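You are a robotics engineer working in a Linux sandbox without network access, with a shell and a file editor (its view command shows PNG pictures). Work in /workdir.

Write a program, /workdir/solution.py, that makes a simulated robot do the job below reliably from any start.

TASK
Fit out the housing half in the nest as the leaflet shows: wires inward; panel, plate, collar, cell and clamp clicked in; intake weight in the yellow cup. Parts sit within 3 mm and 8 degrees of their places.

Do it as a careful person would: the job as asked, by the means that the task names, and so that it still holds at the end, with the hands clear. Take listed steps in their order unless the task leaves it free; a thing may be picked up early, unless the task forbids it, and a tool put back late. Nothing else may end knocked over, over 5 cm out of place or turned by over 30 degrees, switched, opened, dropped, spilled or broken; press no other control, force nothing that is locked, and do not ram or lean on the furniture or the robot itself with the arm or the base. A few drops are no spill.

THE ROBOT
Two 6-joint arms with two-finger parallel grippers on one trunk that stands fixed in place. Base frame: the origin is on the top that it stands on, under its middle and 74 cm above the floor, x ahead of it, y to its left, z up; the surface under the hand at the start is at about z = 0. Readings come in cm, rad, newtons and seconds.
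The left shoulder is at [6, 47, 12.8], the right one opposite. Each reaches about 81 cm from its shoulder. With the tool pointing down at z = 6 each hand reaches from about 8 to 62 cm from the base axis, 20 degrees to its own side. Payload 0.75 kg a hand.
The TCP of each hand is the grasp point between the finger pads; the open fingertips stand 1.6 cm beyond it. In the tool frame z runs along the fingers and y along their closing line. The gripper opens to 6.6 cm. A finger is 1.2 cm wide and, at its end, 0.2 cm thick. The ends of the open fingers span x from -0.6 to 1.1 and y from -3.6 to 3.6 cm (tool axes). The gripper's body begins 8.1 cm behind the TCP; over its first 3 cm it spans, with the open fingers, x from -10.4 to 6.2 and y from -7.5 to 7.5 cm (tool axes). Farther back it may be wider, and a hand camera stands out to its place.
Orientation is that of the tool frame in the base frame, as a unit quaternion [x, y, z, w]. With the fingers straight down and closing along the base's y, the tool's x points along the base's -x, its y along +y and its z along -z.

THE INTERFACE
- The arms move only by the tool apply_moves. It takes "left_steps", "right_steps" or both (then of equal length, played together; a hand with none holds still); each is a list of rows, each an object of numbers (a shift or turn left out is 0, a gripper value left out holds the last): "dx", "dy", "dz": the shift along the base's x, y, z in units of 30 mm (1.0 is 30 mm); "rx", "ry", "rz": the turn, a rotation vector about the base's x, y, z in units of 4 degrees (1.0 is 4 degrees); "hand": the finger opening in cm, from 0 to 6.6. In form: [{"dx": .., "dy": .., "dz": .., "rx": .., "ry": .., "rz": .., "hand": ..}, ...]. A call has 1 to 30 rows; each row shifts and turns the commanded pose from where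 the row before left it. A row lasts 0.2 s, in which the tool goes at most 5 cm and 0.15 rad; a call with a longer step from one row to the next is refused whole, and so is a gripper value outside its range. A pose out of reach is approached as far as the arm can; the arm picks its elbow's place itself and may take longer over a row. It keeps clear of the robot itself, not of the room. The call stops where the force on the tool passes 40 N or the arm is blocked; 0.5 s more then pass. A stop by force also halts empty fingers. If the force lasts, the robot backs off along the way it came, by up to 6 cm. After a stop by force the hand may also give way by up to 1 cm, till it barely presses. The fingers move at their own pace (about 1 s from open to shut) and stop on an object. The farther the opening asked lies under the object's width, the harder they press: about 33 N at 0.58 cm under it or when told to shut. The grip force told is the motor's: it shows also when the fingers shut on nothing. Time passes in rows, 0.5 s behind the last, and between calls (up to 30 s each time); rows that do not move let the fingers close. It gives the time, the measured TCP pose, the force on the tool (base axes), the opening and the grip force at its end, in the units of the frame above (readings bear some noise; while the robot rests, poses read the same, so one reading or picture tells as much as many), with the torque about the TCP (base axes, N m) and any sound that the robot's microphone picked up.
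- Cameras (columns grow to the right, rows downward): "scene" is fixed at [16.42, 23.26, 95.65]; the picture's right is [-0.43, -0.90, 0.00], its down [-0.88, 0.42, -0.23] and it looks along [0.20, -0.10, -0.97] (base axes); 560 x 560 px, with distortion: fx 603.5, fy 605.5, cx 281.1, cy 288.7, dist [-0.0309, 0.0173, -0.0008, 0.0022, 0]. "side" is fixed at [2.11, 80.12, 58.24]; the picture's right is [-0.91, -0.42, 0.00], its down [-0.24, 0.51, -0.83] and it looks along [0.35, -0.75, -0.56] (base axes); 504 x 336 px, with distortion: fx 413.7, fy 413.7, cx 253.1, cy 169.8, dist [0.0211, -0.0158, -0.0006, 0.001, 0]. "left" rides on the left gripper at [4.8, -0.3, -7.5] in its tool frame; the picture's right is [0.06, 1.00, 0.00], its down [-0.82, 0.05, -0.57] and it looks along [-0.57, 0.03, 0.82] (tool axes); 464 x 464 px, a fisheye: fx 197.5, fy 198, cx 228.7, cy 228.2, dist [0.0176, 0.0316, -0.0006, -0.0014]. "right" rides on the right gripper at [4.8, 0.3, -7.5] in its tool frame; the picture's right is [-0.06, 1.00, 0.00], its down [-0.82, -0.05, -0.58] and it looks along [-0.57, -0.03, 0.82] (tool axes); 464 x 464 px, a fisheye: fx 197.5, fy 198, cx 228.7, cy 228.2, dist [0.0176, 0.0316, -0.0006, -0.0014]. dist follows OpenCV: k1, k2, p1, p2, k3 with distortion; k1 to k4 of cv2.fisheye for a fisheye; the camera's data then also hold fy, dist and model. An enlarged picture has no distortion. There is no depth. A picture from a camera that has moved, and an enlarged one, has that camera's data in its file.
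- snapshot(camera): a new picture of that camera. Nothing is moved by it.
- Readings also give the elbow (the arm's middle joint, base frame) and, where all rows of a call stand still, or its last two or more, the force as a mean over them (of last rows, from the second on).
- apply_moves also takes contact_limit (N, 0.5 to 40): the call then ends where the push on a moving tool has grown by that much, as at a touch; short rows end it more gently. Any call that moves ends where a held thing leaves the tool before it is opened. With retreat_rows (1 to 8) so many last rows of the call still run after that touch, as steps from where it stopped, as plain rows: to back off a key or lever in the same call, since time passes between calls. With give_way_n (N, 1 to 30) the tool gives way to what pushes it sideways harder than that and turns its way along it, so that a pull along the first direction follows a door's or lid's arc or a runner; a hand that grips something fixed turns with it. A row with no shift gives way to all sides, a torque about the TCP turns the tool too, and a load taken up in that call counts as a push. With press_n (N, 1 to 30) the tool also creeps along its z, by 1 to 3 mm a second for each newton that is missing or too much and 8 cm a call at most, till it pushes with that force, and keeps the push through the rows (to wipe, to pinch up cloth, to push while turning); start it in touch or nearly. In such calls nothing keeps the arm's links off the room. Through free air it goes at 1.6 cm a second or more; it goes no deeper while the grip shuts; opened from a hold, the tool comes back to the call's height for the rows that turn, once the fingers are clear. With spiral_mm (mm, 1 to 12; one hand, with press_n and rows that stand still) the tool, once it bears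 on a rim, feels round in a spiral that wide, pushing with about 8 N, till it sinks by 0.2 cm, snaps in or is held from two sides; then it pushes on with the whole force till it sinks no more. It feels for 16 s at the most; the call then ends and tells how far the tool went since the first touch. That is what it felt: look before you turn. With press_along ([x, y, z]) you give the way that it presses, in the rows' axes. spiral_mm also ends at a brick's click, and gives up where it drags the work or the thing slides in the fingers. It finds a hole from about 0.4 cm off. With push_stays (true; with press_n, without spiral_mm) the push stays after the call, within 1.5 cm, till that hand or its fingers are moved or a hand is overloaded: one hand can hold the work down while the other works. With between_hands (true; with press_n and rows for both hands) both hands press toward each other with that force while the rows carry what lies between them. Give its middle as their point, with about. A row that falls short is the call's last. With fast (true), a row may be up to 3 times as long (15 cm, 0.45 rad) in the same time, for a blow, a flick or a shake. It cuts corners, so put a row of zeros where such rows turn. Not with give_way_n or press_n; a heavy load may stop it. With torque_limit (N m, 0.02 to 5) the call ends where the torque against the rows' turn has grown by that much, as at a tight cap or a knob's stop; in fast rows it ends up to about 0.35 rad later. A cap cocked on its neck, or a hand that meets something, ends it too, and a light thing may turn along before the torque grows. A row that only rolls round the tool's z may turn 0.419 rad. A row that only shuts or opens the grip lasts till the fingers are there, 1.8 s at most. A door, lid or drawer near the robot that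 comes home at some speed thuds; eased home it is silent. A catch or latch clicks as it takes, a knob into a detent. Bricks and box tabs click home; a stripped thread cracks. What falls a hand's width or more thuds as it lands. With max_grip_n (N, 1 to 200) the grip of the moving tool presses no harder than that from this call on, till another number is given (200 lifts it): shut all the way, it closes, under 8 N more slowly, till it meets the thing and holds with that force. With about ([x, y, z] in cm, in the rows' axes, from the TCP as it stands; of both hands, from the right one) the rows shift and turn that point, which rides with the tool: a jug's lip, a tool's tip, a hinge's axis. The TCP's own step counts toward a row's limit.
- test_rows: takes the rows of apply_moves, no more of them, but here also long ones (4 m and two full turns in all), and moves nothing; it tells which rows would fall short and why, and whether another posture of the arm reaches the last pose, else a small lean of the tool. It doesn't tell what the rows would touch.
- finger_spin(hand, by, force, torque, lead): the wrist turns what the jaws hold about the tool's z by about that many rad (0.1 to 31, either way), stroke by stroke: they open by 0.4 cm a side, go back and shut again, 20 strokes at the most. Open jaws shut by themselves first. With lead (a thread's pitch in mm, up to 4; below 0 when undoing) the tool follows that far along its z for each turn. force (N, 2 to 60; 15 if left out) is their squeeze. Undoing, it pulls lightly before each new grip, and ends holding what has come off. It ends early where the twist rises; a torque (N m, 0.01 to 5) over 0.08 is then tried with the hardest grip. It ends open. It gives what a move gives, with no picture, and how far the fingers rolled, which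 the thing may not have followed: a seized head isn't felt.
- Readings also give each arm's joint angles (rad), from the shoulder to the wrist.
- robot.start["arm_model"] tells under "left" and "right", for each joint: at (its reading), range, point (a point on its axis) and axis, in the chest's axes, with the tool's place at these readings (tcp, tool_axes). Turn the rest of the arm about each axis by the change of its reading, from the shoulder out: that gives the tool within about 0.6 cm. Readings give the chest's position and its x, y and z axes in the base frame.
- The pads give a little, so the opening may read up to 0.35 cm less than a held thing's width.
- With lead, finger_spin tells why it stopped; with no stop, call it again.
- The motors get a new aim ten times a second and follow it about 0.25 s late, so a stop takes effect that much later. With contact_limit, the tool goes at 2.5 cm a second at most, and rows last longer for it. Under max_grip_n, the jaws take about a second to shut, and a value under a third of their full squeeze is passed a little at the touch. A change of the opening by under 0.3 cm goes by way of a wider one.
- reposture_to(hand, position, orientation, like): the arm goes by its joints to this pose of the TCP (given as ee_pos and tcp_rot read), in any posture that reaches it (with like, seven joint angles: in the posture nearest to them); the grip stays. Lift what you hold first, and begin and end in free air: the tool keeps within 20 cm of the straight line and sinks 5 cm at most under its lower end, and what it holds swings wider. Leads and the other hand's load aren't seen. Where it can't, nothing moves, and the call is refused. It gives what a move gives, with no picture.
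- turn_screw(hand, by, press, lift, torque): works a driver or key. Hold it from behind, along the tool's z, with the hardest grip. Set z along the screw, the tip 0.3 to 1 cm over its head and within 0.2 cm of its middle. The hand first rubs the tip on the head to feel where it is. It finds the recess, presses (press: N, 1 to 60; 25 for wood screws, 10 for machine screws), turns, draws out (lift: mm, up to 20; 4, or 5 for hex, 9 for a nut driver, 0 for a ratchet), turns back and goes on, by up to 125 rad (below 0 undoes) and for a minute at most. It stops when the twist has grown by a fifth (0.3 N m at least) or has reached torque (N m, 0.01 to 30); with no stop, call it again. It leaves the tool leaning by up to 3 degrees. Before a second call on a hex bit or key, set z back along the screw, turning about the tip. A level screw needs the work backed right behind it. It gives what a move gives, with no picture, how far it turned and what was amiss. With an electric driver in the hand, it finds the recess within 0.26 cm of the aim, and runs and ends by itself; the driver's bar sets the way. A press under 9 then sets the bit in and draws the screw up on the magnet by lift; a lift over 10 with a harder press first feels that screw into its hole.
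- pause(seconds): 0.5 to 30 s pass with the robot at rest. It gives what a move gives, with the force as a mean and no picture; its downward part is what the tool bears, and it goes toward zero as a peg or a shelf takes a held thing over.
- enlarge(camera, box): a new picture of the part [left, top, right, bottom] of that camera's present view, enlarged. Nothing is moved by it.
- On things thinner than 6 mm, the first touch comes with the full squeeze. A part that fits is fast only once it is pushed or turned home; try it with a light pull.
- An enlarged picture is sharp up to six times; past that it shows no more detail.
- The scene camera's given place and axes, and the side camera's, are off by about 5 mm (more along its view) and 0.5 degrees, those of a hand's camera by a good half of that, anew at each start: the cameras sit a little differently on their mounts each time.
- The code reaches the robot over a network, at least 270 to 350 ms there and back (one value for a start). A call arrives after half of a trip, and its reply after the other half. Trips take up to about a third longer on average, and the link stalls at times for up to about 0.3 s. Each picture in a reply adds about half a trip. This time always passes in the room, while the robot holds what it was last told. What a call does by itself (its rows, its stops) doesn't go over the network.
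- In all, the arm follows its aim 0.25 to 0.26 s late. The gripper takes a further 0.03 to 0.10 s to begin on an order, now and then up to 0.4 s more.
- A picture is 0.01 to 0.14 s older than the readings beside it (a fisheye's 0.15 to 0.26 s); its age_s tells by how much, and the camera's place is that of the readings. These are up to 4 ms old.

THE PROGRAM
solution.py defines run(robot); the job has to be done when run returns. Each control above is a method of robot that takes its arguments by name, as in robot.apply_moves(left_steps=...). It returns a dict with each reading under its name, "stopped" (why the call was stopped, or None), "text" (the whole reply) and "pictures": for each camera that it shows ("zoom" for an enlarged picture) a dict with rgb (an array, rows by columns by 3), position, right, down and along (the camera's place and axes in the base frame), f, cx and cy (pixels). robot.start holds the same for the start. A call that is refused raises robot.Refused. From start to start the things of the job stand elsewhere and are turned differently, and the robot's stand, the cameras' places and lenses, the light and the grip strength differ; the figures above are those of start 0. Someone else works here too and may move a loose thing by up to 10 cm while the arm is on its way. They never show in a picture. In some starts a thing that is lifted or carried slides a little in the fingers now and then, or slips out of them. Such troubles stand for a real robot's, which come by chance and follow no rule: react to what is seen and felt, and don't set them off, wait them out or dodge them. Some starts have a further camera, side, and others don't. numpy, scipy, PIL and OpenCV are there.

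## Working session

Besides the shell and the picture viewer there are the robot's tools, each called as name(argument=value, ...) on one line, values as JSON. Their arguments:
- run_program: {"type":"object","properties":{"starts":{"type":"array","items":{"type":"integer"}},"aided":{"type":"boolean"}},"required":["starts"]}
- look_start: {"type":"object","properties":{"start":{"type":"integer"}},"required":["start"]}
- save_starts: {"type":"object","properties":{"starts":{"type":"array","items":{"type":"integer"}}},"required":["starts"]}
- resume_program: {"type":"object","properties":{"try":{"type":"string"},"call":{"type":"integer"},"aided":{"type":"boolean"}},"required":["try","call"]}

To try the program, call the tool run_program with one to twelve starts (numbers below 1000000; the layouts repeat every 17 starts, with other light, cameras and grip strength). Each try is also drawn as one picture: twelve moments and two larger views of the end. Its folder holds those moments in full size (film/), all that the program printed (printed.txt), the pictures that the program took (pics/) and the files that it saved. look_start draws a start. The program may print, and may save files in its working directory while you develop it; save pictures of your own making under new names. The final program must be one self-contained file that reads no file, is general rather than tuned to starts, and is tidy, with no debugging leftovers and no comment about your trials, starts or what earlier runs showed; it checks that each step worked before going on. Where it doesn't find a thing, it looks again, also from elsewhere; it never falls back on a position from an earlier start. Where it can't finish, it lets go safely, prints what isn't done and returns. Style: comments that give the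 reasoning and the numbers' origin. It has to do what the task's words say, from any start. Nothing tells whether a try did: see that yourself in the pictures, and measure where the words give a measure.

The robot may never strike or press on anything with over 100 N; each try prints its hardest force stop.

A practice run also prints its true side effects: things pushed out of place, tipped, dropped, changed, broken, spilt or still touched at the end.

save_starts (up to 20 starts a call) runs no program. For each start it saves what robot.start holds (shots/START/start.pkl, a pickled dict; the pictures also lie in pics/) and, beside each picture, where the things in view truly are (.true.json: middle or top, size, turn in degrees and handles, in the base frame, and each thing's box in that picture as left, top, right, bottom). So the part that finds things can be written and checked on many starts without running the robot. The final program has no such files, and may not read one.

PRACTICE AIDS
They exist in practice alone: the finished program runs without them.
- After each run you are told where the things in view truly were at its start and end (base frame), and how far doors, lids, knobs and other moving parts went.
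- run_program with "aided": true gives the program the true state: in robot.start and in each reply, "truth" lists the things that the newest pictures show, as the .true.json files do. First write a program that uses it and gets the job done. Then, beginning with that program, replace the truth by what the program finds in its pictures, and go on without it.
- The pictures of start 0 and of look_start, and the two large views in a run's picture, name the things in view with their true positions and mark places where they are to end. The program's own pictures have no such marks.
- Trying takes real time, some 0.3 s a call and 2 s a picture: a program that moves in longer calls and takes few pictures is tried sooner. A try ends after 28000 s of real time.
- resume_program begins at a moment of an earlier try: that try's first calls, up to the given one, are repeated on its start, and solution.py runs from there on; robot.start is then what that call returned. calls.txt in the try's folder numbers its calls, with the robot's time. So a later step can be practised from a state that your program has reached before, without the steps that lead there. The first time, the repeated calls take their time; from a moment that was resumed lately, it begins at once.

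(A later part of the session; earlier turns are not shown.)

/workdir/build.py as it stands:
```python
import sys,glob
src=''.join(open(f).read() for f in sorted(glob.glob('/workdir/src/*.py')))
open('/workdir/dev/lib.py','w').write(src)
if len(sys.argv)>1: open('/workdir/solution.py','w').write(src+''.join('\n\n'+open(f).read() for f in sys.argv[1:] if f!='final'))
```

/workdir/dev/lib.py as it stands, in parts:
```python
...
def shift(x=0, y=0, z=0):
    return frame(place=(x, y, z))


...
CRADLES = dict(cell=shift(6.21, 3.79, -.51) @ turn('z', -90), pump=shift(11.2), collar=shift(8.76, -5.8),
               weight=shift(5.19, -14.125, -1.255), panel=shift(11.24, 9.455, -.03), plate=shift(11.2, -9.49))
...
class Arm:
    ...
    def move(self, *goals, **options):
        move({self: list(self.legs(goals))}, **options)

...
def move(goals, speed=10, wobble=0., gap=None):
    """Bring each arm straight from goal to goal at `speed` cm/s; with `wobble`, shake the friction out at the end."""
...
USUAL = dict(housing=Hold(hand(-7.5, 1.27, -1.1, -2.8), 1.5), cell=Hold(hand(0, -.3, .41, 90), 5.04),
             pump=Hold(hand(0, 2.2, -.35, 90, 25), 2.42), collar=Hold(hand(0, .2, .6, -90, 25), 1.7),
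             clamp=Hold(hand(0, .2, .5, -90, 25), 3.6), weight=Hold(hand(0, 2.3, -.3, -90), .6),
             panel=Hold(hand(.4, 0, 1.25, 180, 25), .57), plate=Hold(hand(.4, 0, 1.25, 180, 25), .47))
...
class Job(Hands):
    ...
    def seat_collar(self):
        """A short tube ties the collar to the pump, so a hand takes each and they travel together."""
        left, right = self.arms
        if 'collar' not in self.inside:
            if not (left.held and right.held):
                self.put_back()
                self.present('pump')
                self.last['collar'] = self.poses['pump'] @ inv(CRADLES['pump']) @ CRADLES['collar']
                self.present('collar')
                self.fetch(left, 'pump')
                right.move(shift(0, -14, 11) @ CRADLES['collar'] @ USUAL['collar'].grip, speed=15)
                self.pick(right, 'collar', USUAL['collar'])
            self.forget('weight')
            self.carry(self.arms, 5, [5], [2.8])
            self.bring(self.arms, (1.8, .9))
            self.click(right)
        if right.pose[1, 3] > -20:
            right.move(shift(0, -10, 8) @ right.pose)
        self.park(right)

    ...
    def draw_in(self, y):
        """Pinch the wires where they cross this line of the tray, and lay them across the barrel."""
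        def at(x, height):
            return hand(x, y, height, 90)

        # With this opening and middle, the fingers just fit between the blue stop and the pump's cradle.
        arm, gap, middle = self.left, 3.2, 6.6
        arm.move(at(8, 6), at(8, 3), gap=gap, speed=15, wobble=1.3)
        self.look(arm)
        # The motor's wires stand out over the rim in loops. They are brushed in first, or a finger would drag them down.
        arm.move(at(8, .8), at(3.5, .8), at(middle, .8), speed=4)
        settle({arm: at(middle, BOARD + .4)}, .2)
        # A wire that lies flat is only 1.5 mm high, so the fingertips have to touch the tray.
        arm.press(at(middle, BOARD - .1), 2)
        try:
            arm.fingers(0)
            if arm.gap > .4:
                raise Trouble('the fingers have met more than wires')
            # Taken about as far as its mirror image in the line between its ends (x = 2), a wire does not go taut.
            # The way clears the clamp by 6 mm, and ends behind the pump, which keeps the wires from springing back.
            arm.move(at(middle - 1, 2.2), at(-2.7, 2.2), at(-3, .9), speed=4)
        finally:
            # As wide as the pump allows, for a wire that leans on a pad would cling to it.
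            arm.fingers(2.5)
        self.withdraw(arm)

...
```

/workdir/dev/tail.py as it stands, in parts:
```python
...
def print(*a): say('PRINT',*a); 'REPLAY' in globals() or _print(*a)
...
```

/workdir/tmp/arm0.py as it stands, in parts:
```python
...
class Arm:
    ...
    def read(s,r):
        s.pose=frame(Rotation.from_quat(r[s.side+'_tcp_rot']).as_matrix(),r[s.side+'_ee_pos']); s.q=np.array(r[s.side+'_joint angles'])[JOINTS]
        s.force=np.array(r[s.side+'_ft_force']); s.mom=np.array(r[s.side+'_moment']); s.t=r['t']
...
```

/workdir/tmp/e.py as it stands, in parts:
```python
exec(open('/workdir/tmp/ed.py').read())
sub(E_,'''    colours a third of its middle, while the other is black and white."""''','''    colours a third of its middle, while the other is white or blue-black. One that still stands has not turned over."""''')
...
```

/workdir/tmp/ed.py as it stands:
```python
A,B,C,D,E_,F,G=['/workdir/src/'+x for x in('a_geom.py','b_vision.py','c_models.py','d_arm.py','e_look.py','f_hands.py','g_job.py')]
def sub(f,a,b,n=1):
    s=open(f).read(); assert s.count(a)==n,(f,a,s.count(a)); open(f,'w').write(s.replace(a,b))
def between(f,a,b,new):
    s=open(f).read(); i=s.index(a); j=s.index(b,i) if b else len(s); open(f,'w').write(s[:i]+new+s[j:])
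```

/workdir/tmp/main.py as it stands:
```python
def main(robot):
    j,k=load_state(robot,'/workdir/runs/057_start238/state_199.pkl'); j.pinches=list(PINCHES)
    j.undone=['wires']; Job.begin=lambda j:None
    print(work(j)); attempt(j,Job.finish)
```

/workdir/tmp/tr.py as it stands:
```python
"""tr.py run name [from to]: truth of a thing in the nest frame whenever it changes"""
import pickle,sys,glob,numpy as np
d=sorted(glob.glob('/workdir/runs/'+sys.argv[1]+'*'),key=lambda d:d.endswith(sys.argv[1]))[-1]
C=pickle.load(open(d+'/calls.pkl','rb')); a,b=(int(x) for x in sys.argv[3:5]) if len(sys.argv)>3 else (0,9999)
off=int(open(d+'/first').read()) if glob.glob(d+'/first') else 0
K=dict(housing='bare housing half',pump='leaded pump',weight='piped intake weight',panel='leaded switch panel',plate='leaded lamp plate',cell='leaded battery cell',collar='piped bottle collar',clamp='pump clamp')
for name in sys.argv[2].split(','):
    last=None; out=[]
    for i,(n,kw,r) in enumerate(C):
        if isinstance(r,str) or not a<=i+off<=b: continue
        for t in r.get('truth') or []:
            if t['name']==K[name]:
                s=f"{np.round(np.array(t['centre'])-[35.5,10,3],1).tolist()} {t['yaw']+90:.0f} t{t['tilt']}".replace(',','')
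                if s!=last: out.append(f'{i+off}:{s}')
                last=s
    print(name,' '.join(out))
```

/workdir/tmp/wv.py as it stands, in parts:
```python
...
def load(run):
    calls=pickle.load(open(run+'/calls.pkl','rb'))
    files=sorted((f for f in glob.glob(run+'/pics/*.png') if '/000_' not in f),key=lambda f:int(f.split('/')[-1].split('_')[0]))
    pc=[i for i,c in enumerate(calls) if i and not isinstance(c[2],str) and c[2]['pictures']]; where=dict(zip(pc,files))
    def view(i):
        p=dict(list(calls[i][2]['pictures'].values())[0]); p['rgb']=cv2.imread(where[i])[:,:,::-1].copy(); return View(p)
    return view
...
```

View /workdir/tmp/m.png

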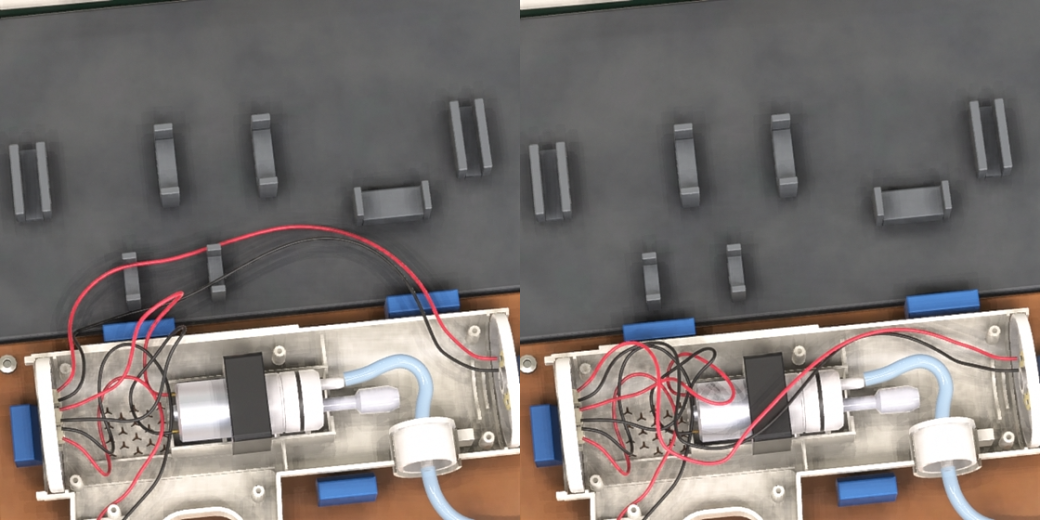

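```bash
cd /workdir && for s in 239 247; do d=runs/057_start$s; n=$(grep -n -m1 'PRINT seat' $d/log.txt | cut -d: -f1); echo "== $s"; sed -n "$((n-14)),$((n+6))p" $d/log.txt | sed 's/  */ /g; s/housing [0-9.]*\/[0-9]* \[[^]]*\] | //' | cut -c1-230; python3 tmp/tr.py 057_start$s pump,collar 60 175 | cut -c1-900; done
```

```text
== 239
 64 fingers left 0 -> 1.42 tip [-7.53 1.69 -1.01 -0.06 -0.14 -4.99]
 67 fit 77 v1 nest 0.92/82 [-0.01 -0.01 0.01 -0.04 -0.06 0.14]
 70 settle 3 [ 0.06 0.06 -0.04]
 72 fingers left 3.5 -> 3.52 tip [-7.5 1.24 -0.85 -0.19 -0.16 -2.24]
 74 fit 78 v1 nest 0.78/98 [ 0.03 0.04 -0.03 -0.07 -0.01 -0.12]
 74 STEP seat_collar
 77 fit 79 v1 nest 0.94/49 [ 0.33 -0.01 0.05 -0.18 1.24 -0.28]
 78 fit 80 v2 pump 0.70/150 [11.21 0.03 0.01 -0.01 -0.02 0.12] | nest 0.93/50 [ 0.01 0.01 0.01 -0.06 -0.04 -0.01]
 79 settle 1 [ 0.1 -0.11 0.31]
 80 fit 81 v1 nest 0.79/50 [ 0.03 -0.01 -0.01 0.16 0.04 -0.06]
 81 fit 82 v2 pump 0.69/150 [11.21 0.04 0.01 -0.02 -0.04 0.06] | nest 0.77/51 [ 0. 0.02 0.01 -0.03 -0.01 0.01]
 83 settle 2 [ 0.06 -0.05 0.01]
 84 fingers left 0 -> 2.3 tip [11.14 2.15 -0.32 0.19 25. 89.94]
 86 TEXT None right hand out of reach, approached as far as the arm can: row 10 (row 10: the arm is stretched; short by 1.0 cm and 0.017 rad)
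 86 PRINT seat_collar: a pose is out of reach
 87 fingers left 0 -> 2.3 tip [11.15 2.17 -0.31 0.11 24.9 90.01]
 92 fit 83 v1 nest 0.85/47 [-0.05 -0. -0.01 -0.02 0.02 0.08]
 93 fit 84 v2 pump 0.93/201 [11.38 -0.03 1.65 -1.21 -0.35 -0.17] | nest 0.84/46 [-0.02 0. -0.01 -0. 0. 0.03]
100 settle 7 [ 0.01 -0.03 0.04]
101 fingers left 3.22 -> 3.17 tip [11.22 2.17 -0.31 0.06 23.85 89.99]
108 TEXT None every row is in reach
pump 60:[11.2 -0.3 0.0] 0 t0 84:[11.2 -0.3 0.0] 0 t1 87:[11.2 -0.3 0.0] 0 t0 90:[11.1 -0.1 0.2] 0 t2 91:[11.4 -0.4 1.4] 0 t0 94:[11.2 -0.3 0.0] 0 t1 95:[11.2 -0.3 0.1] 0 t1 96:[11.2 -0.4 0.0] 0 t1 97:[11.2 -0.2 0.1] 0 t1 98:[11.3 -0.3 0.0] 0 t1 99:[11.3 -0.4 0.0] 0 t1 100:[11.2 -0.3 0.0] 0 t1 101:[11.2 -0.3 0.0] -1 t0 136:[11.2 -0.4 0.0] 0 t0 137:[11.3 -0.4 0.0] 0 t0 138:[11.3 -0.4 0.0] 0 t1 147:[11.3 -0.4 0.0] -1 t1 152:[11.0 -0.3 3.8] -1 t2 153:[0.2 -0.2 2.8] 1 t6 158:[0.1 -0.2 1.4] 1 t5 160:[0.2 -0.2 1.4] 1 t5 163:[0.2 -0.3 0.4] 1 t5 164:[0.2 -0.4 0.6] 1 t5 165:[0.1 -0.4 0.6] 1 t5 172:[0.2 -0.4 0.3] 0 t5 173:[0.2 -0.3 0.0] 0 t9
collar 60:[8.8 -5.8 0.0] 0 t0 90:[8.8 -5.8 0.0] 1 t1 91:[9.1 -5.8 0.7] -2 t12 94:[8.7 -5.9 0.0] -1 t1 96:[8.8 -5.9 0.0] -2 t1 97:[8.8 -5.9 0.0] -1 t1 98:[8.8 -5.8 0.0] 0 t1 99:[8.7 -5.9 0.0] 0 t2 138:[8.8 -5.8 0.0] -1 t0 147:[8.8 -5.8 0.0] 0 t2 148:[8.8 -6.0 0.0] 0 t9 149:[8.8 -5.9 0.0] 1 t2 150:[8.8 -5.9 0.0] 2 t1 151:[8.8 -5.9 0.0] -1 t3 152:[9.0 -5.9 5.5] -2 t3 153:[-2.0 -6.1 2.8] 0 t2 155:[-2.0 -6.1 2.9] 0 t2 158:[-1.9 -6.0 1.8] 1 t1 163:[-2.0 -5.9 1.1] 1 t1 165:[-2.3 -5.9 0.0] 1 t1 166:[-2.2 -5.9 0.0] 1 t1
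== 247
 51 fit 35 v2 cell 1.00/170 [-9.85 8.05 1.23 -0.67 -0.22 0.33] | nest 0.61/106 [-0.01 0.01 0.02 -0.01 0.04 -0.01]
 53 settle 2 [ 0.01 -0.05 -0.01]
 54 TEXT None heard: snap
 54 press 9 True off [-0.01 0.12 -0.05]
 55 fingers left 5.84 -> 5.79 tip [-9.94 7.97 -0.11 0.07 0.11 91.44]
 56 STEP seat_housing
 57 fit 36 v1 nest 0.72/86 [-0.02 -0.05 -0.02 0.09 -0.08 0.06]
 57 STEP seat_collar
 60 fit 37 v1 nest 0.92/44 [-0.02 -0.13 0.12 -0.1 0.78 0.05]
 61 fit 38 v2 pump 0.72/153 [11.22 0.05 0.01 -0.01 -0.02 0.26] | nest 0.92/44 [-0.01 -0.02 0.01 0.11 -0.03 -0.05]
 62 settle 1 [-0.08 -0.08 -0.04]
 63 fingers left 0 -> 2.29 tip [11.14 2.2 -0.38 0.01 24.86 90.23]
 66 fit 39 v1 nest 0.81/68 [ 0.35 -0.17 0.01 -0.61 -0.46 -0.37]
 67 fit 40 v2 collar 1.00/114 [ 8.76 -5.81 -0.01 -0.01 -0.01 0.21] | nest 0.78/67 [ 0.03 -0.02 0.01 0.02 0.05 0.04]
 69 PRINT seat_collar: the right hand has met something
 70 fingers left 0 -> 2.29 tip [11.11 2.21 -0.26 -0.01 24.88 90.14]
 75 fit 41 v1 nest 0.87/45 [-0.04 0.03 -0.02 -0.07 -0.06 0.06]
 76 fit 42 v2 pump 0.89/190 [11.26 -0.04 1.48 -0.56 -0.26 -0.09] | nest 0.88/46 [-0.01 0.01 -0. -0.05 -0.02 0.05]
 78 settle 2 [-0.06 0.03 -0.02]
 79 fingers left 3.22 -> 3.21 tip [11.13 2.07 -0.34 0.51 24.03 90.15]
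 86 TEXT None every row is in reach
pump 60:[11.2 -0.3 0.0] 0 t0 68:[11.2 -0.3 0.1] 0 t0 73:[11.0 0.0 0.2] 0 t1 74:[11.2 -0.4 1.3] 0 t0 76:[11.2 -0.3 1.3] 0 t0 77:[11.2 -0.3 0.1] 0 t0 78:[11.1 -0.4 0.0] 0 t0 116:[11.2 -0.3 0.0] 0 t0 117:[11.1 -0.3 0.0] 0 t0 123:[11.0 -0.2 3.5] 0 t1 124:[0.2 -0.3 2.7] 1 t4 129:[0.1 -0.4 1.5] 1 t4 135:[0.0 -0.2 0.4] 1 t4 136:[0.0 -0.4 0.6] 1 t4 138:[0.0 -0.4 0.7] 1 t4 146:[0.0 -0.6 0.3] 0 t4 147:[0.1 -0.6 0.4] 0 t4 148:[0.2 -0.6 0.3] 0 t4 149:[0.1 -0.5 0.2] 0 t4 150:[0.2 -0.6 0.4] 0 t4 151:[0.2 -0.4 0.0] 0 t8
collar 60:[8.8 -5.8 0.0] 0 t0 73:[8.7 -5.7 0.0] 2 t2 74:[8.9 -5.8 0.6] -1 t11 77:[8.8 -5.8 0.0] 1 t0 78:[8.7 -5.9 0.0] -1 t0 121:[8.7 -5.7 0.0] -2 t1 122:[8.7 -5.7 0.0] -2 t2 123:[8.7 -5.7 4.1] -1 t1 124:[-2.1 -5.7 3.2] 1 t1 129:[-2.2 -5.4 2.2] 1 t2 130:[-2.3 -5.6 1.8] 1 t2 135:[-2.1 -5.5 1.1] 0 t2 136:[-2.1 -5.6 1.1] 1 t2 137:[-2.2 -5.7 0.8] 1 t1 138:[-2.2 -5.6 1.0] 1 t1 139:[-2.2 -5.8 0.0] 1 t1 140:[-2.3 -5.9 0.0] 1 t1
```

```bash
cd /workdir && python3 - <<'E'
import pickle,numpy as np
C=pickle.load(open('/workdir/runs/057_start247/calls.pkl','rb'))
for i in list(range(63,72))+list(range(116,124)):
    r=C[i][2]
    if C[i][0]=='apply_moves':
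        d=np.array([[s.get(k,0) for k in('dx','dy','dz')] for s in C[i][1].get('right_steps',[{}])]).sum(0)*3
        print(i,d.round(2),'R',r['right_ee_pos'],r['right_ft_force'],np.round(r['right_joint angles'],2),'L',r['left_ee_pos'],r['left_ft_force'])
E
awk '$1>=116 && $1<=123' runs/057_start247/log.txt | sed 's/  */ /g; s/housing [0-9.]*\/[0-9]* \[[^]]*\] | //' | cut -c1-200; grep -l 'right hand has met' runs/0[45]*/log.txt
```

```text
63 [0 0 0] R [21.91, -32.59, 30.62] [-0.8, 0.6, 0.9] [ 0.74 -0.48  0.    1.77 -0.01  1.79  0.77] L [46.78, 13.04, 3.97] [-0.7, 0.5, 0.4]
64 [ 21.82  23.11 -13.49] R [43.55, -9.97, 16.44] [-10.6, -9.6, -4.0] [0.66 0.39 0.   1.31 0.33 1.16 2.15] L [46.79, 13.03, 4.0] [5.3, -2.9, 0.2]
65 [-0.18 14.15 -8.66] R [43.18, 4.54, 6.35] [5.3, 7.3, -3.5] [0.87 0.87 0.   0.81 0.26 1.12 2.38] L [46.76, 13.04, 4.04] [3.5, -2.5, -0.5]
68 [ 0.69 -0.25  1.02] R [44.07, 4.16, 8.2] [-2.6, -3.6, -1.7] [0.86 0.85 0.   0.78 0.27 1.15 2.37] L [46.76, 13.04, 4.07] [3.4, -0.9, 0.2]
69 [-0.11  0.07 -0.45] R [43.88, 4.27, 8.16] [-14.3, -17.3, -3.1] [0.86 0.85 0.   0.79 0.28 1.14 2.36] L [46.75, 13.04, 4.09] [2.4, -1.7, 0.1]
70 [0 0 0] R [43.89, 4.28, 8.17] [-13.1, -15.6, -1.9] [0.86 0.85 0.   0.79 0.28 1.14 2.36] L [46.75, 13.05, 4.09] [1.8, -0.9, 0.0]
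71 [ 0.12 -1.83  4.93] R [44.09, 2.7, 12.0] [18.6, 19.9, 1.5] [0.84 0.78 0.   0.8  0.27 1.2  2.36] L [46.77, 13.08, 4.09] [2.1, -1.2, -0.2]
116 [0 0 0] R [22.41, -32.76, 31.85] [-0.1, 0.0, 0.5] [ 0.71 -0.47  0.    1.72  0.    1.81  0.74] L [46.75, 13.16, 4.28] [2.3, -1.0, 0.1]
117 [ 21.86  23.05 -13.47] R [43.87, -10.16, 17.77] [-11.9, -10.1, -3.2] [0.65 0.37 0.   1.29 0.34 1.17 2.15] L [46.73, 13.15, 4.28] [0.9, -1.1, -0.2]
118 [-0.02 14.03 -8.71] R [44.02, 4.07, 7.84] [15.1, 17.6, 1.4] [0.84 0.87 0.   0.75 0.3  1.18 2.39] L [46.7, 13.14, 4.28] [1.7, 0.5, 0.0]
121 [-0.25  0.08 -2.75] R [43.74, 4.06, 5.05] [1.8, 1.5, -1.9] [0.86 0.85 0.   0.88 0.28 1.04 2.35] L [46.7, 13.14, 4.28] [1.1, -0.9, -0.3]
122 [0. 0. 0.] R [43.8, 3.97, 5.06] [-6.5, -7.4, 0.1] [0.86 0.85 0.   0.88 0.28 1.04 2.35] L [46.7, 13.14, 4.28] [1.3, 0.1, -0.4]
123 [ 0.05 -0.15  5.12] R [43.82, 4.04, 9.2] [-2.7, -4.0, -7.3] [0.86 0.85 0.   0.75 0.26 1.19 2.4 ] L [46.59, 13.28, 7.85] [1.1, 0.1, -8.2]
116 fingers left 0 -> 2.28 tip [11.13 2.28 -0.08 1.71 28.35 91.05]
119 fit 72 v1 nest 0.66/65 [-0.14 0.01 -0.07 -0.11 -0.14 -0.2 ]
120 fit 73 v2 collar 0.77/169 [ 8.65 -5.94 -0.12 0.49 -0.03 -0.97] | nest 0.72/77 [ 0.15 -0. 0.1 -0.21 -0.01 0.31]
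121 settle 1 [-0.03 -0.09 -0.03]
122 fingers right 0 -> 1.6 tip [ 8.69 -5.93 0.45 -0.08 25.17 -91.21]
runs/057_start247/log.txt
```

```bash
cd /workdir && cat > tmp/e1.py <<'E'
exec(open('/workdir/tmp/ed.py').read())
sub(G,'''                right.move(shift(0, -14, 11) @ CRADLES['collar'] @ USUAL['collar'].grip, speed=15)
''','''                # The right hand comes in from its own side; as near to this point as it reaches will do.
                with suppress(OutOfReach):
                    right.move(shift(0, -14, 11) @ CRADLES['collar'] @ USUAL['collar'].grip, speed=15)
''')
sub(G,'# As wide as the pump allows, for a wire that leans on a pad would cling to it.','# Any wider, and a finger would meet the pump.')
E
python3 tmp/e1.py; echo 'def main(robot): whole(robot)' > tmp/main.py; python3 build.py dev/tail.py tmp/main.py && awk 'length>125' dev/lib.py
```

```text
(no output)
```

run_program(starts=[237,248,249,250,251,252,253,254,255,256,257,258], aided=true)

```text
start 237: the program ran to its end; ended at 541 s after 210 calls; force stops 0; side effects: none; picture: runs/061_start237/film.png
truly, at the start (base frame, cm): bare housing half middle [39.5, 35.4, 0.8], turned -109.0 degrees; leaded pump middle [46.7, 9.7, 3.0], turned -90.0 degrees; piped intake weight middle [40.7, -3.6, 1.7], turned 90.0 degrees; leaded switch panel middle [46.7, 19.4, 3.0], turned -90.0 degrees; leaded lamp plate middle [46.7, 0.5, 3.0], turned -90.0 degrees; leaded battery cell middle [41.7, 13.8, 2.5], turned -180.0 degrees; piped bottle collar middle [44.3, 4.2, 3.0], turned -90.0 degrees; pump clamp middle [23.4, 32.5, 1.3], turned -86.0 degrees; crank case middle [35.5, -13.5, 3.6], turned -90.0 degrees; short intake tube middle [41.2, 1.4, 2.0]; large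 motor middle [44.0, -13.5, 3.2], turned -90.0 degrees; diaphragm holder middle [27.0, -16.5, 0.7], turned -90.0 degrees; short feed tube middle [46.9, 5.0, 3.3]; wobble plate middle [37.0, -21.5, 0.9], turned -90.0 degrees; black motor wire middle [48.7, 16.5, 2.2]; brass cam middle [45.0, -21.5, 0.6], turned -90.0 degrees
truly, at the end (base frame, cm): bare housing half middle [29.6, 10.0, 2.0], turned -90.0 degrees; leaded pump middle [35.5, 9.7, 3.0], turned -90.0 degrees; piped intake weight middle [29.6, -3.7, 1.7], turned 90.0 degrees; leaded switch panel middle [35.6, 19.3, 3.0], turned -90.0 degrees; leaded lamp plate middle [35.5, 0.4, 3.0], turned -90.0 degrees; leaded battery cell middle [25.7, 18.3, 2.5], turned -90.0 degrees; piped bottle collar middle [33.1, 4.2, 3.0], turned -90.0 degrees; pump clamp middle [35.5, 11.3, 3.4], turned -90.0 degrees; diaphragm holder middle [27.0, -16.5, 0.7], turned -90.0 degrees; wobble plate middle [37.0, -21.5, 0.9], turned -90.0 degrees; crank case middle [35.5, -13.5, 3.6], turned -90.0 degrees; brass cam middle [45.0, -21.5, 0.6], turned -90.0 degrees; large motor middle [44.0, -13.5, 3.2], turned -90.0 degrees; short intake tube middle [30.1, 1.4, 2.0]
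faults []
Done.

start 248: the program ran to its end; ended at 731 s after 254 calls; force stops 0; side effects: none; picture: runs/061_start248/film.png
truly, at the start (base frame, cm): bare housing half middle [33.0, 37.4, 0.8], turned -97.0 degrees; leaded pump middle [46.7, 9.7, 3.0], turned -90.0 degrees; piped intake weight middle [40.7, -3.6, 1.7], turned 90.0 degrees; leaded switch panel middle [46.7, 19.4, 3.0], turned -90.0 degrees; leaded lamp plate middle [46.7, 0.5, 3.0], turned -90.0 degrees; leaded battery cell middle [41.7, 13.8, 2.5], turned -180.0 degrees; piped bottle collar middle [44.3, 4.2, 3.0], turned -90.0 degrees; pump clamp middle [26.7, 31.9, 1.3], turned -99.0 degrees; short intake tube middle [41.2, 1.4, 2.0]; crank case middle [35.5, -13.5, 3.6], turned -90.0 degrees; large motor middle [44.0, -13.5, 3.2], turned -90.0 degrees; short feed tube middle [46.9, 5.0, 3.3]; diaphragm holder middle [27.0, -16.5, 0.7], turned -90.0 degrees; wobble plate middle [37.0, -21.5, 0.9], turned -90.0 degrees; red cell wire middle [43.4, 12.2, 1.7]; black cell wire middle [43.6, 11.7, 1.7]
truly, at the end (base frame, cm): bare housing half middle [29.4, 10.0, 2.0], turned -91.0 degrees; leaded pump middle [35.4, 9.6, 3.0], turned -90.0 degrees; piped intake weight middle [29.6, -3.7, 1.7], turned 93.0 degrees; leaded switch panel middle [35.5, 19.3, 3.0], turned -90.0 degrees; leaded lamp plate middle [35.3, 0.4, 3.0], turned -91.0 degrees; leaded battery cell middle [25.6, 18.3, 2.6], turned -90.0 degrees; piped bottle collar middle [32.9, 4.2, 3.0], turned -90.0 degrees; pump clamp middle [35.4, 11.2, 3.4], turned -90.0 degrees; diaphragm holder middle [27.0, -16.5, 0.7], turned -90.0 degrees; wobble plate middle [37.0, -21.5, 0.9], turned -90.0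 degrees; crank case middle [35.5, -13.5, 3.6], turned -90.0 degrees; brass cam middle [45.0, -21.5, 0.6], turned -90.0 degrees; valve plate middle [44.5, -43.5, 0.6], turned -90.0 degrees; large motor middle [44.0, -13.5, 3.2], turned -90.0 degrees; pump head middle [44.5, -52.5, 1.2], turned -90.0 degrees; short intake tube middle [29.9, 1.4, 2.1]
seat_housing: the housing does not sit in the nest
faults []
Done.

start 249: the program ran to its end; ended at 574 s after 225 calls; force stops 0; side effects: none; picture: runs/061_start249/film.png
truly, at the start (base frame, cm): bare housing half middle [26.6, 36.6, 0.8], turned -98.0 degrees; leaded pump middle [46.7, 9.7, 3.0], turned -90.0 degrees; piped intake weight middle [40.7, -3.6, 1.7], turned 90.0 degrees; leaded switch panel middle [46.7, 19.4, 3.0], turned -90.0 degrees; leaded lamp plate middle [46.7, 0.5, 3.0], turned -90.0 degrees; leaded battery cell middle [41.7, 13.8, 2.5], turned -180.0 degrees; piped bottle collar middle [44.3, 4.2, 3.0], turned -90.0 degrees; pump clamp middle [20.4, 32.5, 1.3], turned -112.0 degrees; short intake tube middle [41.2, 1.4, 2.0]; crank case middle [35.5, -13.5, 3.6], turned -90.0 degrees; diaphragm holder middle [27.0, -16.5, 0.7], turned -90.0 degrees; short feed tube middle [46.9, 5.0, 3.3]; large motor middle [44.0, -13.5, 3.2], turned -90.0 degrees; black cell wire middle [43.6, 11.7, 1.7]; red cell wire middle [43.4, 12.2, 1.7]; black motor wire middle [48.7, 16.5, 2.2]
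truly, at the end (base frame, cm): bare housing half middle [29.5, 10.0, 2.0], turned -91.0 degrees; leaded pump middle [35.4, 9.7, 3.0], turned -91.0 degrees; piped intake weight middle [29.5, -3.7, 1.7], turned 91.0 degrees; leaded switch panel middle [35.5, 19.3, 3.0], turned -90.0 degrees; leaded lamp plate middle [35.3, 0.4, 3.0], turned -90.0 degrees; leaded battery cell middle [25.6, 18.3, 2.6], turned -90.0 degrees; piped bottle collar middle [32.9, 4.2, 3.0], turned -90.0 degrees; pump clamp middle [35.4, 11.3, 3.4], turned -90.0 degrees; diaphragm holder middle [27.0, -16.5, 0.7], turned -90.0 degrees; wobble plate middle [37.0, -21.5, 0.9], turned -90.0 degrees; crank case middle [35.5, -13.5, 3.6], turned -90.0 degrees; brass cam middle [45.0, -21.5, 0.6], turned -90.0 degrees; valve plate middle [44.5, -43.5, 0.6], turned -90.0 degrees; large motor middle [44.0, -13.5, 3.2], turned -90.0 degrees; pump head middle [44.5, -52.5, 1.2], turned -90.0 degrees; short intake tube middle [30.0, 1.4, 2.0]
faults []
Done.

start 250: the program ran to its end; ended at 1303 s after 491 calls; force stops 0; side effects: none; picture: runs/061_start250/film.png
truly, at the start (base frame, cm): bare housing half middle [40.9, 35.4, 0.8], turned -66.0 degrees; leaded pump middle [46.7, 9.7, 3.0], turned -90.0 degrees; piped intake weight middle [40.7, -3.6, 1.7], turned 90.0 degrees; leaded switch panel middle [46.7, 19.4, 3.0], turned -90.0 degrees; leaded lamp plate middle [46.7, 0.5, 3.0], turned -90.0 degrees; leaded battery cell middle [41.7, 13.8, 2.5], turned -180.0 degrees; piped bottle collar middle [44.3, 4.2, 3.0], turned -90.0 degrees; pump clamp middle [14.6, 17.2, 1.3], turned -116.0 degrees; short intake tube middle [41.2, 1.4, 2.0]; crank case middle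 [35.5, -13.5, 3.6], turned -90.0 degrees; diaphragm holder middle [27.0, -16.5, 0.7], turned -90.0 degrees; black motor wire middle [48.7, 16.5, 2.2]; red motor wire middle [49.8, 16.6, 2.0]; large motor middle [44.0, -13.5, 3.2], turned -90.0 degrees; short feed tube middle [46.9, 5.0, 3.3]; red cell wire middle [43.4, 12.2, 1.7]
truly, at the end (base frame, cm): bare housing half middle [29.5, 10.1, 2.0], turned -90.0 degrees; leaded pump middle [35.4, 9.8, 3.0], turned -90.0 degrees; piped intake weight middle [29.6, -3.6, 1.7], turned 91.0 degrees; leaded switch panel middle [35.4, 19.4, 3.0], turned -90.0 degrees; leaded lamp plate middle [35.4, 0.5, 3.0], turned -89.0 degrees; leaded battery cell middle [25.5, 18.3, 2.6], turned -90.0 degrees; piped bottle collar middle [33.0, 4.3, 3.0], turned -89.0 degrees; pump clamp middle [35.4, 11.4, 3.4], turned -90.0 degrees; diaphragm holder middle [27.0, -16.5, 0.7], turned -90.0 degrees; wobble plate middle [37.0, -21.5, 0.9], turned -90.0 degrees; crank case middle [35.5, -13.5, 3.6], turned -90.0 degrees; brass cam middle [45.0, -21.5, 0.6], turned -90.0 degrees; large motor middle [44.0, -13.5, 3.2], turned -90.0 degrees; valve plate middle [44.5, -43.5, 0.6], turned -90.0 degrees; pump head middle [44.5, -52.5, 1.2], turned -90.0 degrees; short intake tube middle [30.0, 1.5, 2.0]
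seat_panel: stopped in row 7 (left hand): the held thing left the tool; the commanded pose is now the measured one
seat_panel: the panel is not in sight
seat_panel: the panel is not in sight
faults ['wires']
faults ['wires']
faults ['wires']
faults ['wires']
Not done: wires

start 251: the program ran to its end; ended at 630 s after 231 calls; force stops 0; side effects: none; picture: runs/061_start251/film.png
truly, at the start (base frame, cm): bare housing half middle [36.8, 34.8, 0.8], turned -73.0 degrees; leaded pump middle [46.7, 9.7, 3.0], turned -90.0 degrees; piped intake weight middle [40.7, -3.6, 1.7], turned 90.0 degrees; leaded switch panel middle [46.7, 19.4, 3.0], turned -90.0 degrees; leaded lamp plate middle [46.7, 0.5, 3.0], turned -90.0 degrees; leaded battery cell middle [41.7, 13.8, 2.5], turned -180.0 degrees; piped bottle collar middle [44.3, 4.2, 3.0], turned -90.0 degrees; pump clamp middle [19.9, 29.7, 1.3], turned -108.0 degrees; short intake tube middle [41.2, 1.4, 2.0]; crank case middle [35.5, -13.5, 3.6], turned -90.0 degrees; large motor middle [44.0, -13.5, 3.2], turned -90.0 degrees; black motor wire middle [48.7, 16.5, 2.2]; red motor wire middle [49.8, 16.5, 2.0]; short feed tube middle [46.9, 5.0, 3.3]; diaphragm holder middle [27.0, -16.5, 0.7], turned -90.0 degrees; red cell wire middle [43.4, 12.2, 1.7]
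truly, at the end (base frame, cm): bare housing half middle [29.7, 10.1, 2.0], turned -90.0 degrees; leaded pump middle [35.7, 9.8, 3.0], turned -90.0 degrees; piped intake weight middle [29.6, -3.6, 1.7], turned 90.0 degrees; leaded switch panel middle [35.7, 19.4, 3.0], turned -90.0 degrees; leaded lamp plate middle [35.6, 0.5, 3.0], turned -90.0 degrees; leaded battery cell middle [25.8, 18.3, 2.5], turned -90.0 degrees; piped bottle collar middle [33.2, 4.3, 3.0], turned -89.0 degrees; pump clamp middle [35.7, 11.3, 3.4], turned -90.0 degrees; diaphragm holder middle [27.0, -16.5, 0.7], turned -90.0 degrees; wobble plate middle [37.0, -21.5, 0.9], turned -90.0 degrees; crank case middle [35.5, -13.5, 3.6], turned -90.0 degrees; brass cam middle [45.0, -21.5, 0.6], turned -90.0 degrees; valve plate middle [44.5, -43.5, 0.6], turned -90.0 degrees; large motor middle [44.0, -13.5, 3.2], turned -90.0 degrees; pump head middle [44.5, -52.5, 1.2], turned -90.0 degrees; short intake tube middle [30.2, 1.5, 2.0]
faults []
Done.

start 252: the program ran to its end; ended at 617 s after 226 calls; force stops 0; side effects: none; picture: runs/061_start252/film.png
truly, at the start (base frame, cm): bare housing half middle [29.0, 38.4, 0.8], turned -103.0 degrees; leaded pump middle [46.7, 9.7, 3.0], turned -90.0 degrees; piped intake weight middle [40.7, -3.6, 1.7], turned 90.0 degrees; leaded switch panel middle [46.7, 19.4, 3.0], turned -90.0 degrees; leaded lamp plate middle [46.7, 0.5, 3.0], turned -90.0 degrees; leaded battery cell middle [41.7, 13.8, 2.5], turned -180.0 degrees; piped bottle collar middle [44.3, 4.2, 3.0], turned -90.0 degrees; pump clamp middle [23.8, 33.2, 1.3], turned -104.0 degrees; short intake tube middle [41.2, 1.4, 2.0]; crank case middle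 [35.5, -13.5, 3.6], turned -90.0 degrees; diaphragm holder middle [27.0, -16.5, 0.7], turned -90.0 degrees; large motor middle [44.0, -13.5, 3.2], turned -90.0 degrees; short feed tube middle [46.9, 5.0, 3.3]; red cell wire middle [43.4, 12.2, 1.7]; black cell wire middle [43.6, 11.7, 1.7]; black motor wire middle [48.7, 16.5, 2.2]
truly, at the end (base frame, cm): bare housing half middle [29.7, 10.0, 2.0], turned -90.0 degrees; leaded pump middle [35.6, 9.7, 3.0], turned -90.0 degrees; piped intake weight middle [29.7, -3.8, 1.7], turned 90.0 degrees; leaded switch panel middle [35.6, 19.3, 3.0], turned -90.0 degrees; leaded lamp plate middle [35.6, 0.4, 3.0], turned -89.0 degrees; leaded battery cell middle [25.7, 18.2, 2.5], turned -90.0 degrees; piped bottle collar middle [33.2, 4.1, 3.0], turned -89.0 degrees; pump clamp middle [35.6, 11.2, 3.4], turned -90.0 degrees; diaphragm holder middle [27.0, -16.5, 0.7], turned -90.0 degrees; wobble plate middle [37.0, -21.5, 0.9], turned -90.0 degrees; crank case middle [35.5, -13.5, 3.6], turned -90.0 degrees; brass cam middle [45.0, -21.5, 0.6], turned -90.0 degrees; valve plate middle [44.5, -43.5, 0.6], turned -90.0 degrees; large motor middle [44.0, -13.5, 3.2], turned -90.0 degrees; pump head middle [44.5, -52.5, 1.2], turned -90.0 degrees; short intake tube middle [30.2, 1.3, 2.0]
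faults []
Done.

start 253: the program ran to its end; ended at 742 s after 272 calls; force stops 0; side effects: none; picture: runs/061_start253/film.png
truly, at the start (base frame, cm): bare housing half middle [37.8, 35.0, 0.8], turned -70.0 degrees; leaded pump middle [46.7, 9.7, 3.0], turned -90.0 degrees; piped intake weight middle [40.7, -3.6, 1.7], turned 90.0 degrees; leaded switch panel middle [46.7, 19.4, 3.0], turned -90.0 degrees; leaded lamp plate middle [46.7, 0.5, 3.0], turned -90.0 degrees; leaded battery cell middle [41.7, 13.8, 2.5], turned -180.0 degrees; piped bottle collar middle [44.3, 4.2, 3.0], turned -90.0 degrees; pump clamp middle [16.0, 30.5, 1.3], turned -87.0 degrees; crank case middle [35.5, -13.5, 3.6], turned -90.0 degrees; diaphragm holder middle [27.0, -16.5, 0.7], turned -90.0 degrees; short intake tube middle [41.2, 1.4, 2.0]; large motor middle [44.0, -13.5, 3.2], turned -90.0 degrees; wobble plate middle [37.0, -21.5, 0.9], turned -90.0 degrees; short feed tube middle [46.9, 5.0, 3.3]; black cell wire middle [43.6, 11.7, 1.7]; red cell wire middle [43.4, 12.2, 1.7]
truly, at the end (base frame, cm): bare housing half middle [29.6, 10.1, 2.0], turned -90.0 degrees; leaded pump middle [35.6, 9.8, 3.0], turned -90.0 degrees; piped intake weight middle [29.6, -3.6, 1.7], turned 90.0 degrees; leaded switch panel middle [35.6, 19.4, 3.0], turned -89.0 degrees; leaded lamp plate middle [35.6, 0.5, 3.0], turned -89.0 degrees; leaded battery cell middle [25.7, 18.3, 2.5], turned -90.0 degrees; piped bottle collar middle [33.2, 4.3, 3.0], turned -89.0 degrees; pump clamp middle [35.6, 11.4, 3.4], turned -90.0 degrees; diaphragm holder middle [27.0, -16.5, 0.7], turned -90.0 degrees; wobble plate middle [37.0, -21.5, 0.9], turned -90.0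 degrees; crank case middle [35.5, -13.5, 3.6], turned -90.0 degrees; brass cam middle [45.0, -21.5, 0.6], turned -90.0 degrees; valve plate middle [44.5, -43.5, 0.6], turned -90.0 degrees; large motor middle [44.0, -13.5, 3.2], turned -90.0 degrees; pump head middle [44.5, -52.5, 1.2], turned -90.0 degrees; short intake tube middle [30.2, 1.4, 2.0]
faults []
Done.

start 254: the program ran to its end; ended at 656 s after 255 calls; force stops 0; side effects: none; picture: runs/061_start254/film.png
truly, at the start (base frame, cm): bare housing half middle [39.5, 35.4, 0.8], turned -109.0 degrees; leaded pump middle [46.7, 9.7, 3.0], turned -90.0 degrees; piped intake weight middle [40.7, -3.6, 1.7], turned 90.0 degrees; leaded switch panel middle [46.7, 19.4, 3.0], turned -90.0 degrees; leaded lamp plate middle [46.7, 0.5, 3.0], turned -90.0 degrees; leaded battery cell middle [41.7, 13.8, 2.5], turned -180.0 degrees; piped bottle collar middle [44.3, 4.2, 3.0], turned -90.0 degrees; pump clamp middle [23.4, 32.5, 1.3], turned -86.0 degrees; short intake tube middle [41.2, 1.4, 2.0]; crank case middle [35.5, -13.5, 3.6], turned -90.0 degrees; black motor wire middle [48.7, 16.5, 2.2]; large motor middle [44.0, -13.5, 3.2], turned -90.0 degrees; short feed tube middle [46.9, 5.0, 3.3]; red motor wire middle [49.8, 16.6, 2.0]; red cell wire middle [43.4, 12.2, 1.7]; black cell wire middle [43.6, 11.7, 1.7]
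truly, at the end (base frame, cm): bare housing half middle [29.4, 10.2, 2.0], turned -91.0 degrees; leaded pump middle [35.4, 9.8, 3.0], turned -91.0 degrees; piped intake weight middle [29.5, -3.6, 1.7], turned 92.0 degrees; leaded switch panel middle [35.5, 19.4, 3.0], turned -90.0 degrees; leaded lamp plate middle [35.3, 0.6, 3.0], turned -90.0 degrees; leaded battery cell middle [25.6, 18.4, 2.5], turned -91.0 degrees; piped bottle collar middle [32.9, 4.3, 3.0], turned -90.0 degrees; pump clamp middle [35.4, 11.4, 3.4], turned -90.0 degrees; diaphragm holder middle [27.0, -16.5, 0.7], turned -90.0 degrees; wobble plate middle [37.0, -21.5, 0.9], turned -90.0 degrees; crank case middle [35.5, -13.5, 3.6], turned -90.0 degrees; brass cam middle [45.0, -21.5, 0.6], turned -90.0 degrees; valve plate middle [44.5, -43.5, 0.6], turned -90.0 degrees; large motor middle [44.0, -13.5, 3.2], turned -90.0 degrees; short intake tube middle [29.9, 1.5, 2.0]
seat_clamp: the clamp is not where it should be
faults []
Done.

start 255: the program ran to its end; ended at 744 s after 280 calls; force stops 0; side effects: none; picture: runs/061_start255/film.png
truly, at the start (base frame, cm): bare housing half middle [39.2, 32.5, 0.8], turned -82.0 degrees; leaded pump middle [46.7, 9.7, 3.0], turned -90.0 degrees; piped intake weight middle [40.7, -3.6, 1.7], turned 90.0 degrees; leaded switch panel middle [46.7, 19.4, 3.0], turned -90.0 degrees; leaded lamp plate middle [46.7, 0.5, 3.0], turned -90.0 degrees; leaded battery cell middle [41.7, 13.8, 2.5], turned -180.0 degrees; piped bottle collar middle [44.3, 4.2, 3.0], turned -90.0 degrees; pump clamp middle [19.4, 30.8, 1.3], turned -78.0 degrees; crank case middle [35.5, -13.5, 3.6], turned -90.0 degrees; diaphragm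 holder middle [27.0, -16.5, 0.7], turned -90.0 degrees; short intake tube middle [41.2, 1.4, 2.0]; large motor middle [44.0, -13.5, 3.2], turned -90.0 degrees; wobble plate middle [37.0, -21.5, 0.9], turned -90.0 degrees; red cell wire middle [43.4, 12.2, 1.7]; short feed tube middle [46.9, 5.0, 3.3]; black motor wire middle [48.7, 16.5, 2.2]
truly, at the end (base frame, cm): bare housing half middle [29.6, 10.0, 2.0], turned -90.0 degrees; leaded pump middle [35.6, 9.7, 3.0], turned -90.0 degrees; piped intake weight middle [29.6, -3.7, 1.7], turned 90.0 degrees; leaded switch panel middle [35.6, 19.3, 3.0], turned -90.0 degrees; leaded lamp plate middle [35.6, 0.4, 3.0], turned -90.0 degrees; leaded battery cell middle [25.7, 18.2, 2.5], turned -90.0 degrees; piped bottle collar middle [33.1, 4.2, 3.0], turned -89.0 degrees; pump clamp middle [35.6, 11.3, 3.4], turned -90.0 degrees; diaphragm holder middle [27.0, -16.5, 0.7], turned -90.0 degrees; wobble plate middle [37.0, -21.5, 0.9], turned -90.0 degrees; crank case middle [35.5, -13.5, 3.6], turned -90.0 degrees; brass cam middle [45.0, -21.5, 0.6], turned -90.0 degrees; valve plate middle [44.5, -43.5, 0.6], turned -90.0 degrees; large motor middle [44.0, -13.5, 3.2], turned -90.0 degrees; short intake tube middle [30.1, 1.4, 2.0]
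faults ['wires']
faults ['wires']
faults ['wires']
faults ['wires']
Not done: wires

start 256: the program ran to its end; ended at 642 s after 251 calls; force stops 0; side effects: none; picture: runs/061_start256/film.png
truly, at the start (base frame, cm): bare housing half middle [28.1, 35.5, 0.8], turned -84.0 degrees; leaded pump middle [46.7, 9.7, 3.0], turned -90.0 degrees; piped intake weight middle [40.7, -3.6, 1.7], turned 90.0 degrees; leaded switch panel middle [46.7, 19.4, 3.0], turned -90.0 degrees; leaded lamp plate middle [46.7, 0.5, 3.0], turned -90.0 degrees; leaded battery cell middle [41.7, 13.8, 2.5], turned -180.0 degrees; piped bottle collar middle [44.3, 4.2, 3.0], turned -90.0 degrees; pump clamp middle [26.8, 30.6, 1.3], turned -67.0 degrees; crank case middle [35.5, -13.5, 3.6], turned -90.0 degrees; large motor middle [44.0, -13.5, 3.2], turned -90.0 degrees; short intake tube middle [41.2, 1.4, 2.0]; diaphragm holder middle [27.0, -16.5, 0.7], turned -90.0 degrees; wobble plate middle [37.0, -21.5, 0.9], turned -90.0 degrees; short feed tube middle [46.9, 5.0, 3.3]; brass cam middle [45.0, -21.5, 0.6], turned -90.0 degrees; black cell wire middle [43.6, 11.7, 1.7]
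truly, at the end (base frame, cm): bare housing half middle [29.4, 10.0, 2.0], turned -91.0 degrees; leaded pump middle [35.4, 9.7, 3.0], turned -91.0 degrees; piped intake weight middle [29.5, -3.7, 1.7], turned 91.0 degrees; leaded switch panel middle [35.5, 19.3, 3.0], turned -90.0 degrees; leaded lamp plate middle [35.3, 0.4, 3.0], turned -90.0 degrees; leaded battery cell middle [25.6, 18.2, 2.5], turned -91.0 degrees; piped bottle collar middle [32.9, 4.2, 3.0], turned -90.0 degrees; pump clamp middle [35.4, 11.2, 3.4], turned -91.0 degrees; diaphragm holder middle [27.0, -16.5, 0.7], turned -90.0 degrees; wobble plate middle [37.0, -21.5, 0.9], turned -90.0 degrees; crank case middle [35.5, -13.5, 3.6], turned -90.0 degrees; brass cam middle [45.0, -21.5, 0.6], turned -90.0 degrees; valve plate middle [44.5, -43.5, 0.6], turned -90.0 degrees; large motor middle [44.0, -13.5, 3.2], turned -90.0 degrees; short intake tube middle [29.9, 1.4, 2.0]
seat_collar: the collar did not click in
faults []
Done.

start 257: the program ran to its end; ended at 618 s after 239 calls; force stops 0; side effects: none; picture: runs/061_start257/film.png
truly, at the start (base frame, cm): bare housing half middle [40.2, 36.0, 0.8], turned -92.0 degrees; leaded pump middle [46.7, 9.7, 3.0], turned -90.0 degrees; piped intake weight middle [40.7, -3.6, 1.7], turned 90.0 degrees; leaded switch panel middle [46.7, 19.4, 3.0], turned -90.0 degrees; leaded lamp plate middle [46.7, 0.5, 3.0], turned -90.0 degrees; leaded battery cell middle [41.7, 13.8, 2.5], turned -180.0 degrees; piped bottle collar middle [44.3, 4.2, 3.0], turned -90.0 degrees; pump clamp middle [25.4, 33.0, 1.3], turned -85.0 degrees; crank case middle [35.5, -13.5, 3.6], turned -90.0 degrees; diaphragm holder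 middle [27.0, -16.5, 0.7], turned -90.0 degrees; short intake tube middle [41.2, 1.4, 2.0]; large motor middle [44.0, -13.5, 3.2], turned -90.0 degrees; short feed tube middle [46.9, 5.0, 3.3]; wobble plate middle [37.0, -21.5, 0.9], turned -90.0 degrees; black cell wire middle [43.6, 11.7, 1.7]; red cell wire middle [43.4, 12.2, 1.7]
truly, at the end (base frame, cm): bare housing half middle [29.5, 10.1, 2.0], turned -90.0 degrees; leaded pump middle [35.5, 9.8, 3.0], turned -90.0 degrees; piped intake weight middle [29.6, -3.6, 1.7], turned 91.0 degrees; leaded switch panel middle [35.5, 19.4, 3.0], turned -90.0 degrees; leaded lamp plate middle [35.4, 0.5, 3.0], turned -89.0 degrees; leaded battery cell middle [25.6, 18.4, 2.5], turned -90.0 degrees; piped bottle collar middle [33.0, 4.3, 3.0], turned -89.0 degrees; pump clamp middle [35.5, 11.4, 3.4], turned -90.0 degrees; diaphragm holder middle [27.0, -16.5, 0.7], turned -90.0 degrees; wobble plate middle [37.0, -21.5, 0.9], turned -90.0 degrees; crank case middle [35.5, -13.5, 3.6], turned -90.0 degrees; brass cam middle [45.0, -21.5, 0.6], turned -90.0 degrees; large motor middle [44.0, -13.5, 3.2], turned -90.0 degrees; short intake tube middle [30.1, 1.5, 2.0]
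seat_housing: the housing does not sit in the nest
faults []
Done.

start 258: the program ran to its end; ended at 614 s after 229 calls; force stops 0; side effects: none; picture: runs/061_start258/film.png
truly, at the start (base frame, cm): bare housing half middle [35.5, 35.7, 0.8], turned -95.0 degrees; leaded pump middle [46.7, 9.7, 3.0], turned -90.0 degrees; piped intake weight middle [40.7, -3.6, 1.7], turned 90.0 degrees; leaded switch panel middle [46.7, 19.4, 3.0], turned -90.0 degrees; leaded lamp plate middle [46.7, 0.5, 3.0], turned -90.0 degrees; leaded battery cell middle [41.7, 13.8, 2.5], turned -180.0 degrees; piped bottle collar middle [44.3, 4.2, 3.0], turned -90.0 degrees; pump clamp middle [14.9, 25.1, 1.3], turned -107.0 degrees; red cell wire middle [43.4, 12.2, 1.7]; black cell wire middle [43.6, 11.7, 1.7]; black motor wire middle [48.7, 16.5, 2.2]; red motor wire middle [49.8, 16.5, 2.0]; crank case middle [35.5, -13.5, 3.6], turned -90.0 degrees; diaphragm holder middle [27.0, -16.5, 0.7], turned -90.0 degrees; short intake tube middle [41.2, 1.4, 2.0]; black lamp wire middle [51.1, 11.0, 1.9]
truly, at the end (base frame, cm): bare housing half middle [29.5, 9.9, 2.0], turned -90.0 degrees; leaded pump middle [35.5, 9.7, 3.0], turned -90.0 degrees; piped intake weight middle [29.4, -3.7, 1.7], turned 89.0 degrees; leaded switch panel middle [35.5, 19.3, 3.0], turned -90.0 degrees; leaded lamp plate middle [35.5, 0.4, 3.0], turned -90.0 degrees; leaded battery cell middle [25.6, 18.2, 2.5], turned -90.0 degrees; piped bottle collar middle [33.1, 4.1, 3.0], turned -89.0 degrees; pump clamp middle [35.5, 11.2, 3.4], turned -90.0 degrees; diaphragm holder middle [27.0, -16.5, 0.7], turned -90.0 degrees; wobble plate middle [37.0, -21.5, 0.9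], turned -90.0 degrees; crank case middle [35.5, -13.5, 3.6], turned -90.0 degrees; brass cam middle [45.0, -21.5, 0.6], turned -90.0 degrees; large motor middle [44.0, -13.5, 3.2], turned -90.0 degrees; valve plate middle [44.5, -43.5, 0.6], turned -90.0 degrees; pump head middle [44.5, -52.5, 1.2], turned -90.0 degrees; short intake tube middle [30.0, 1.4, 2.0]
faults []
Done.
```

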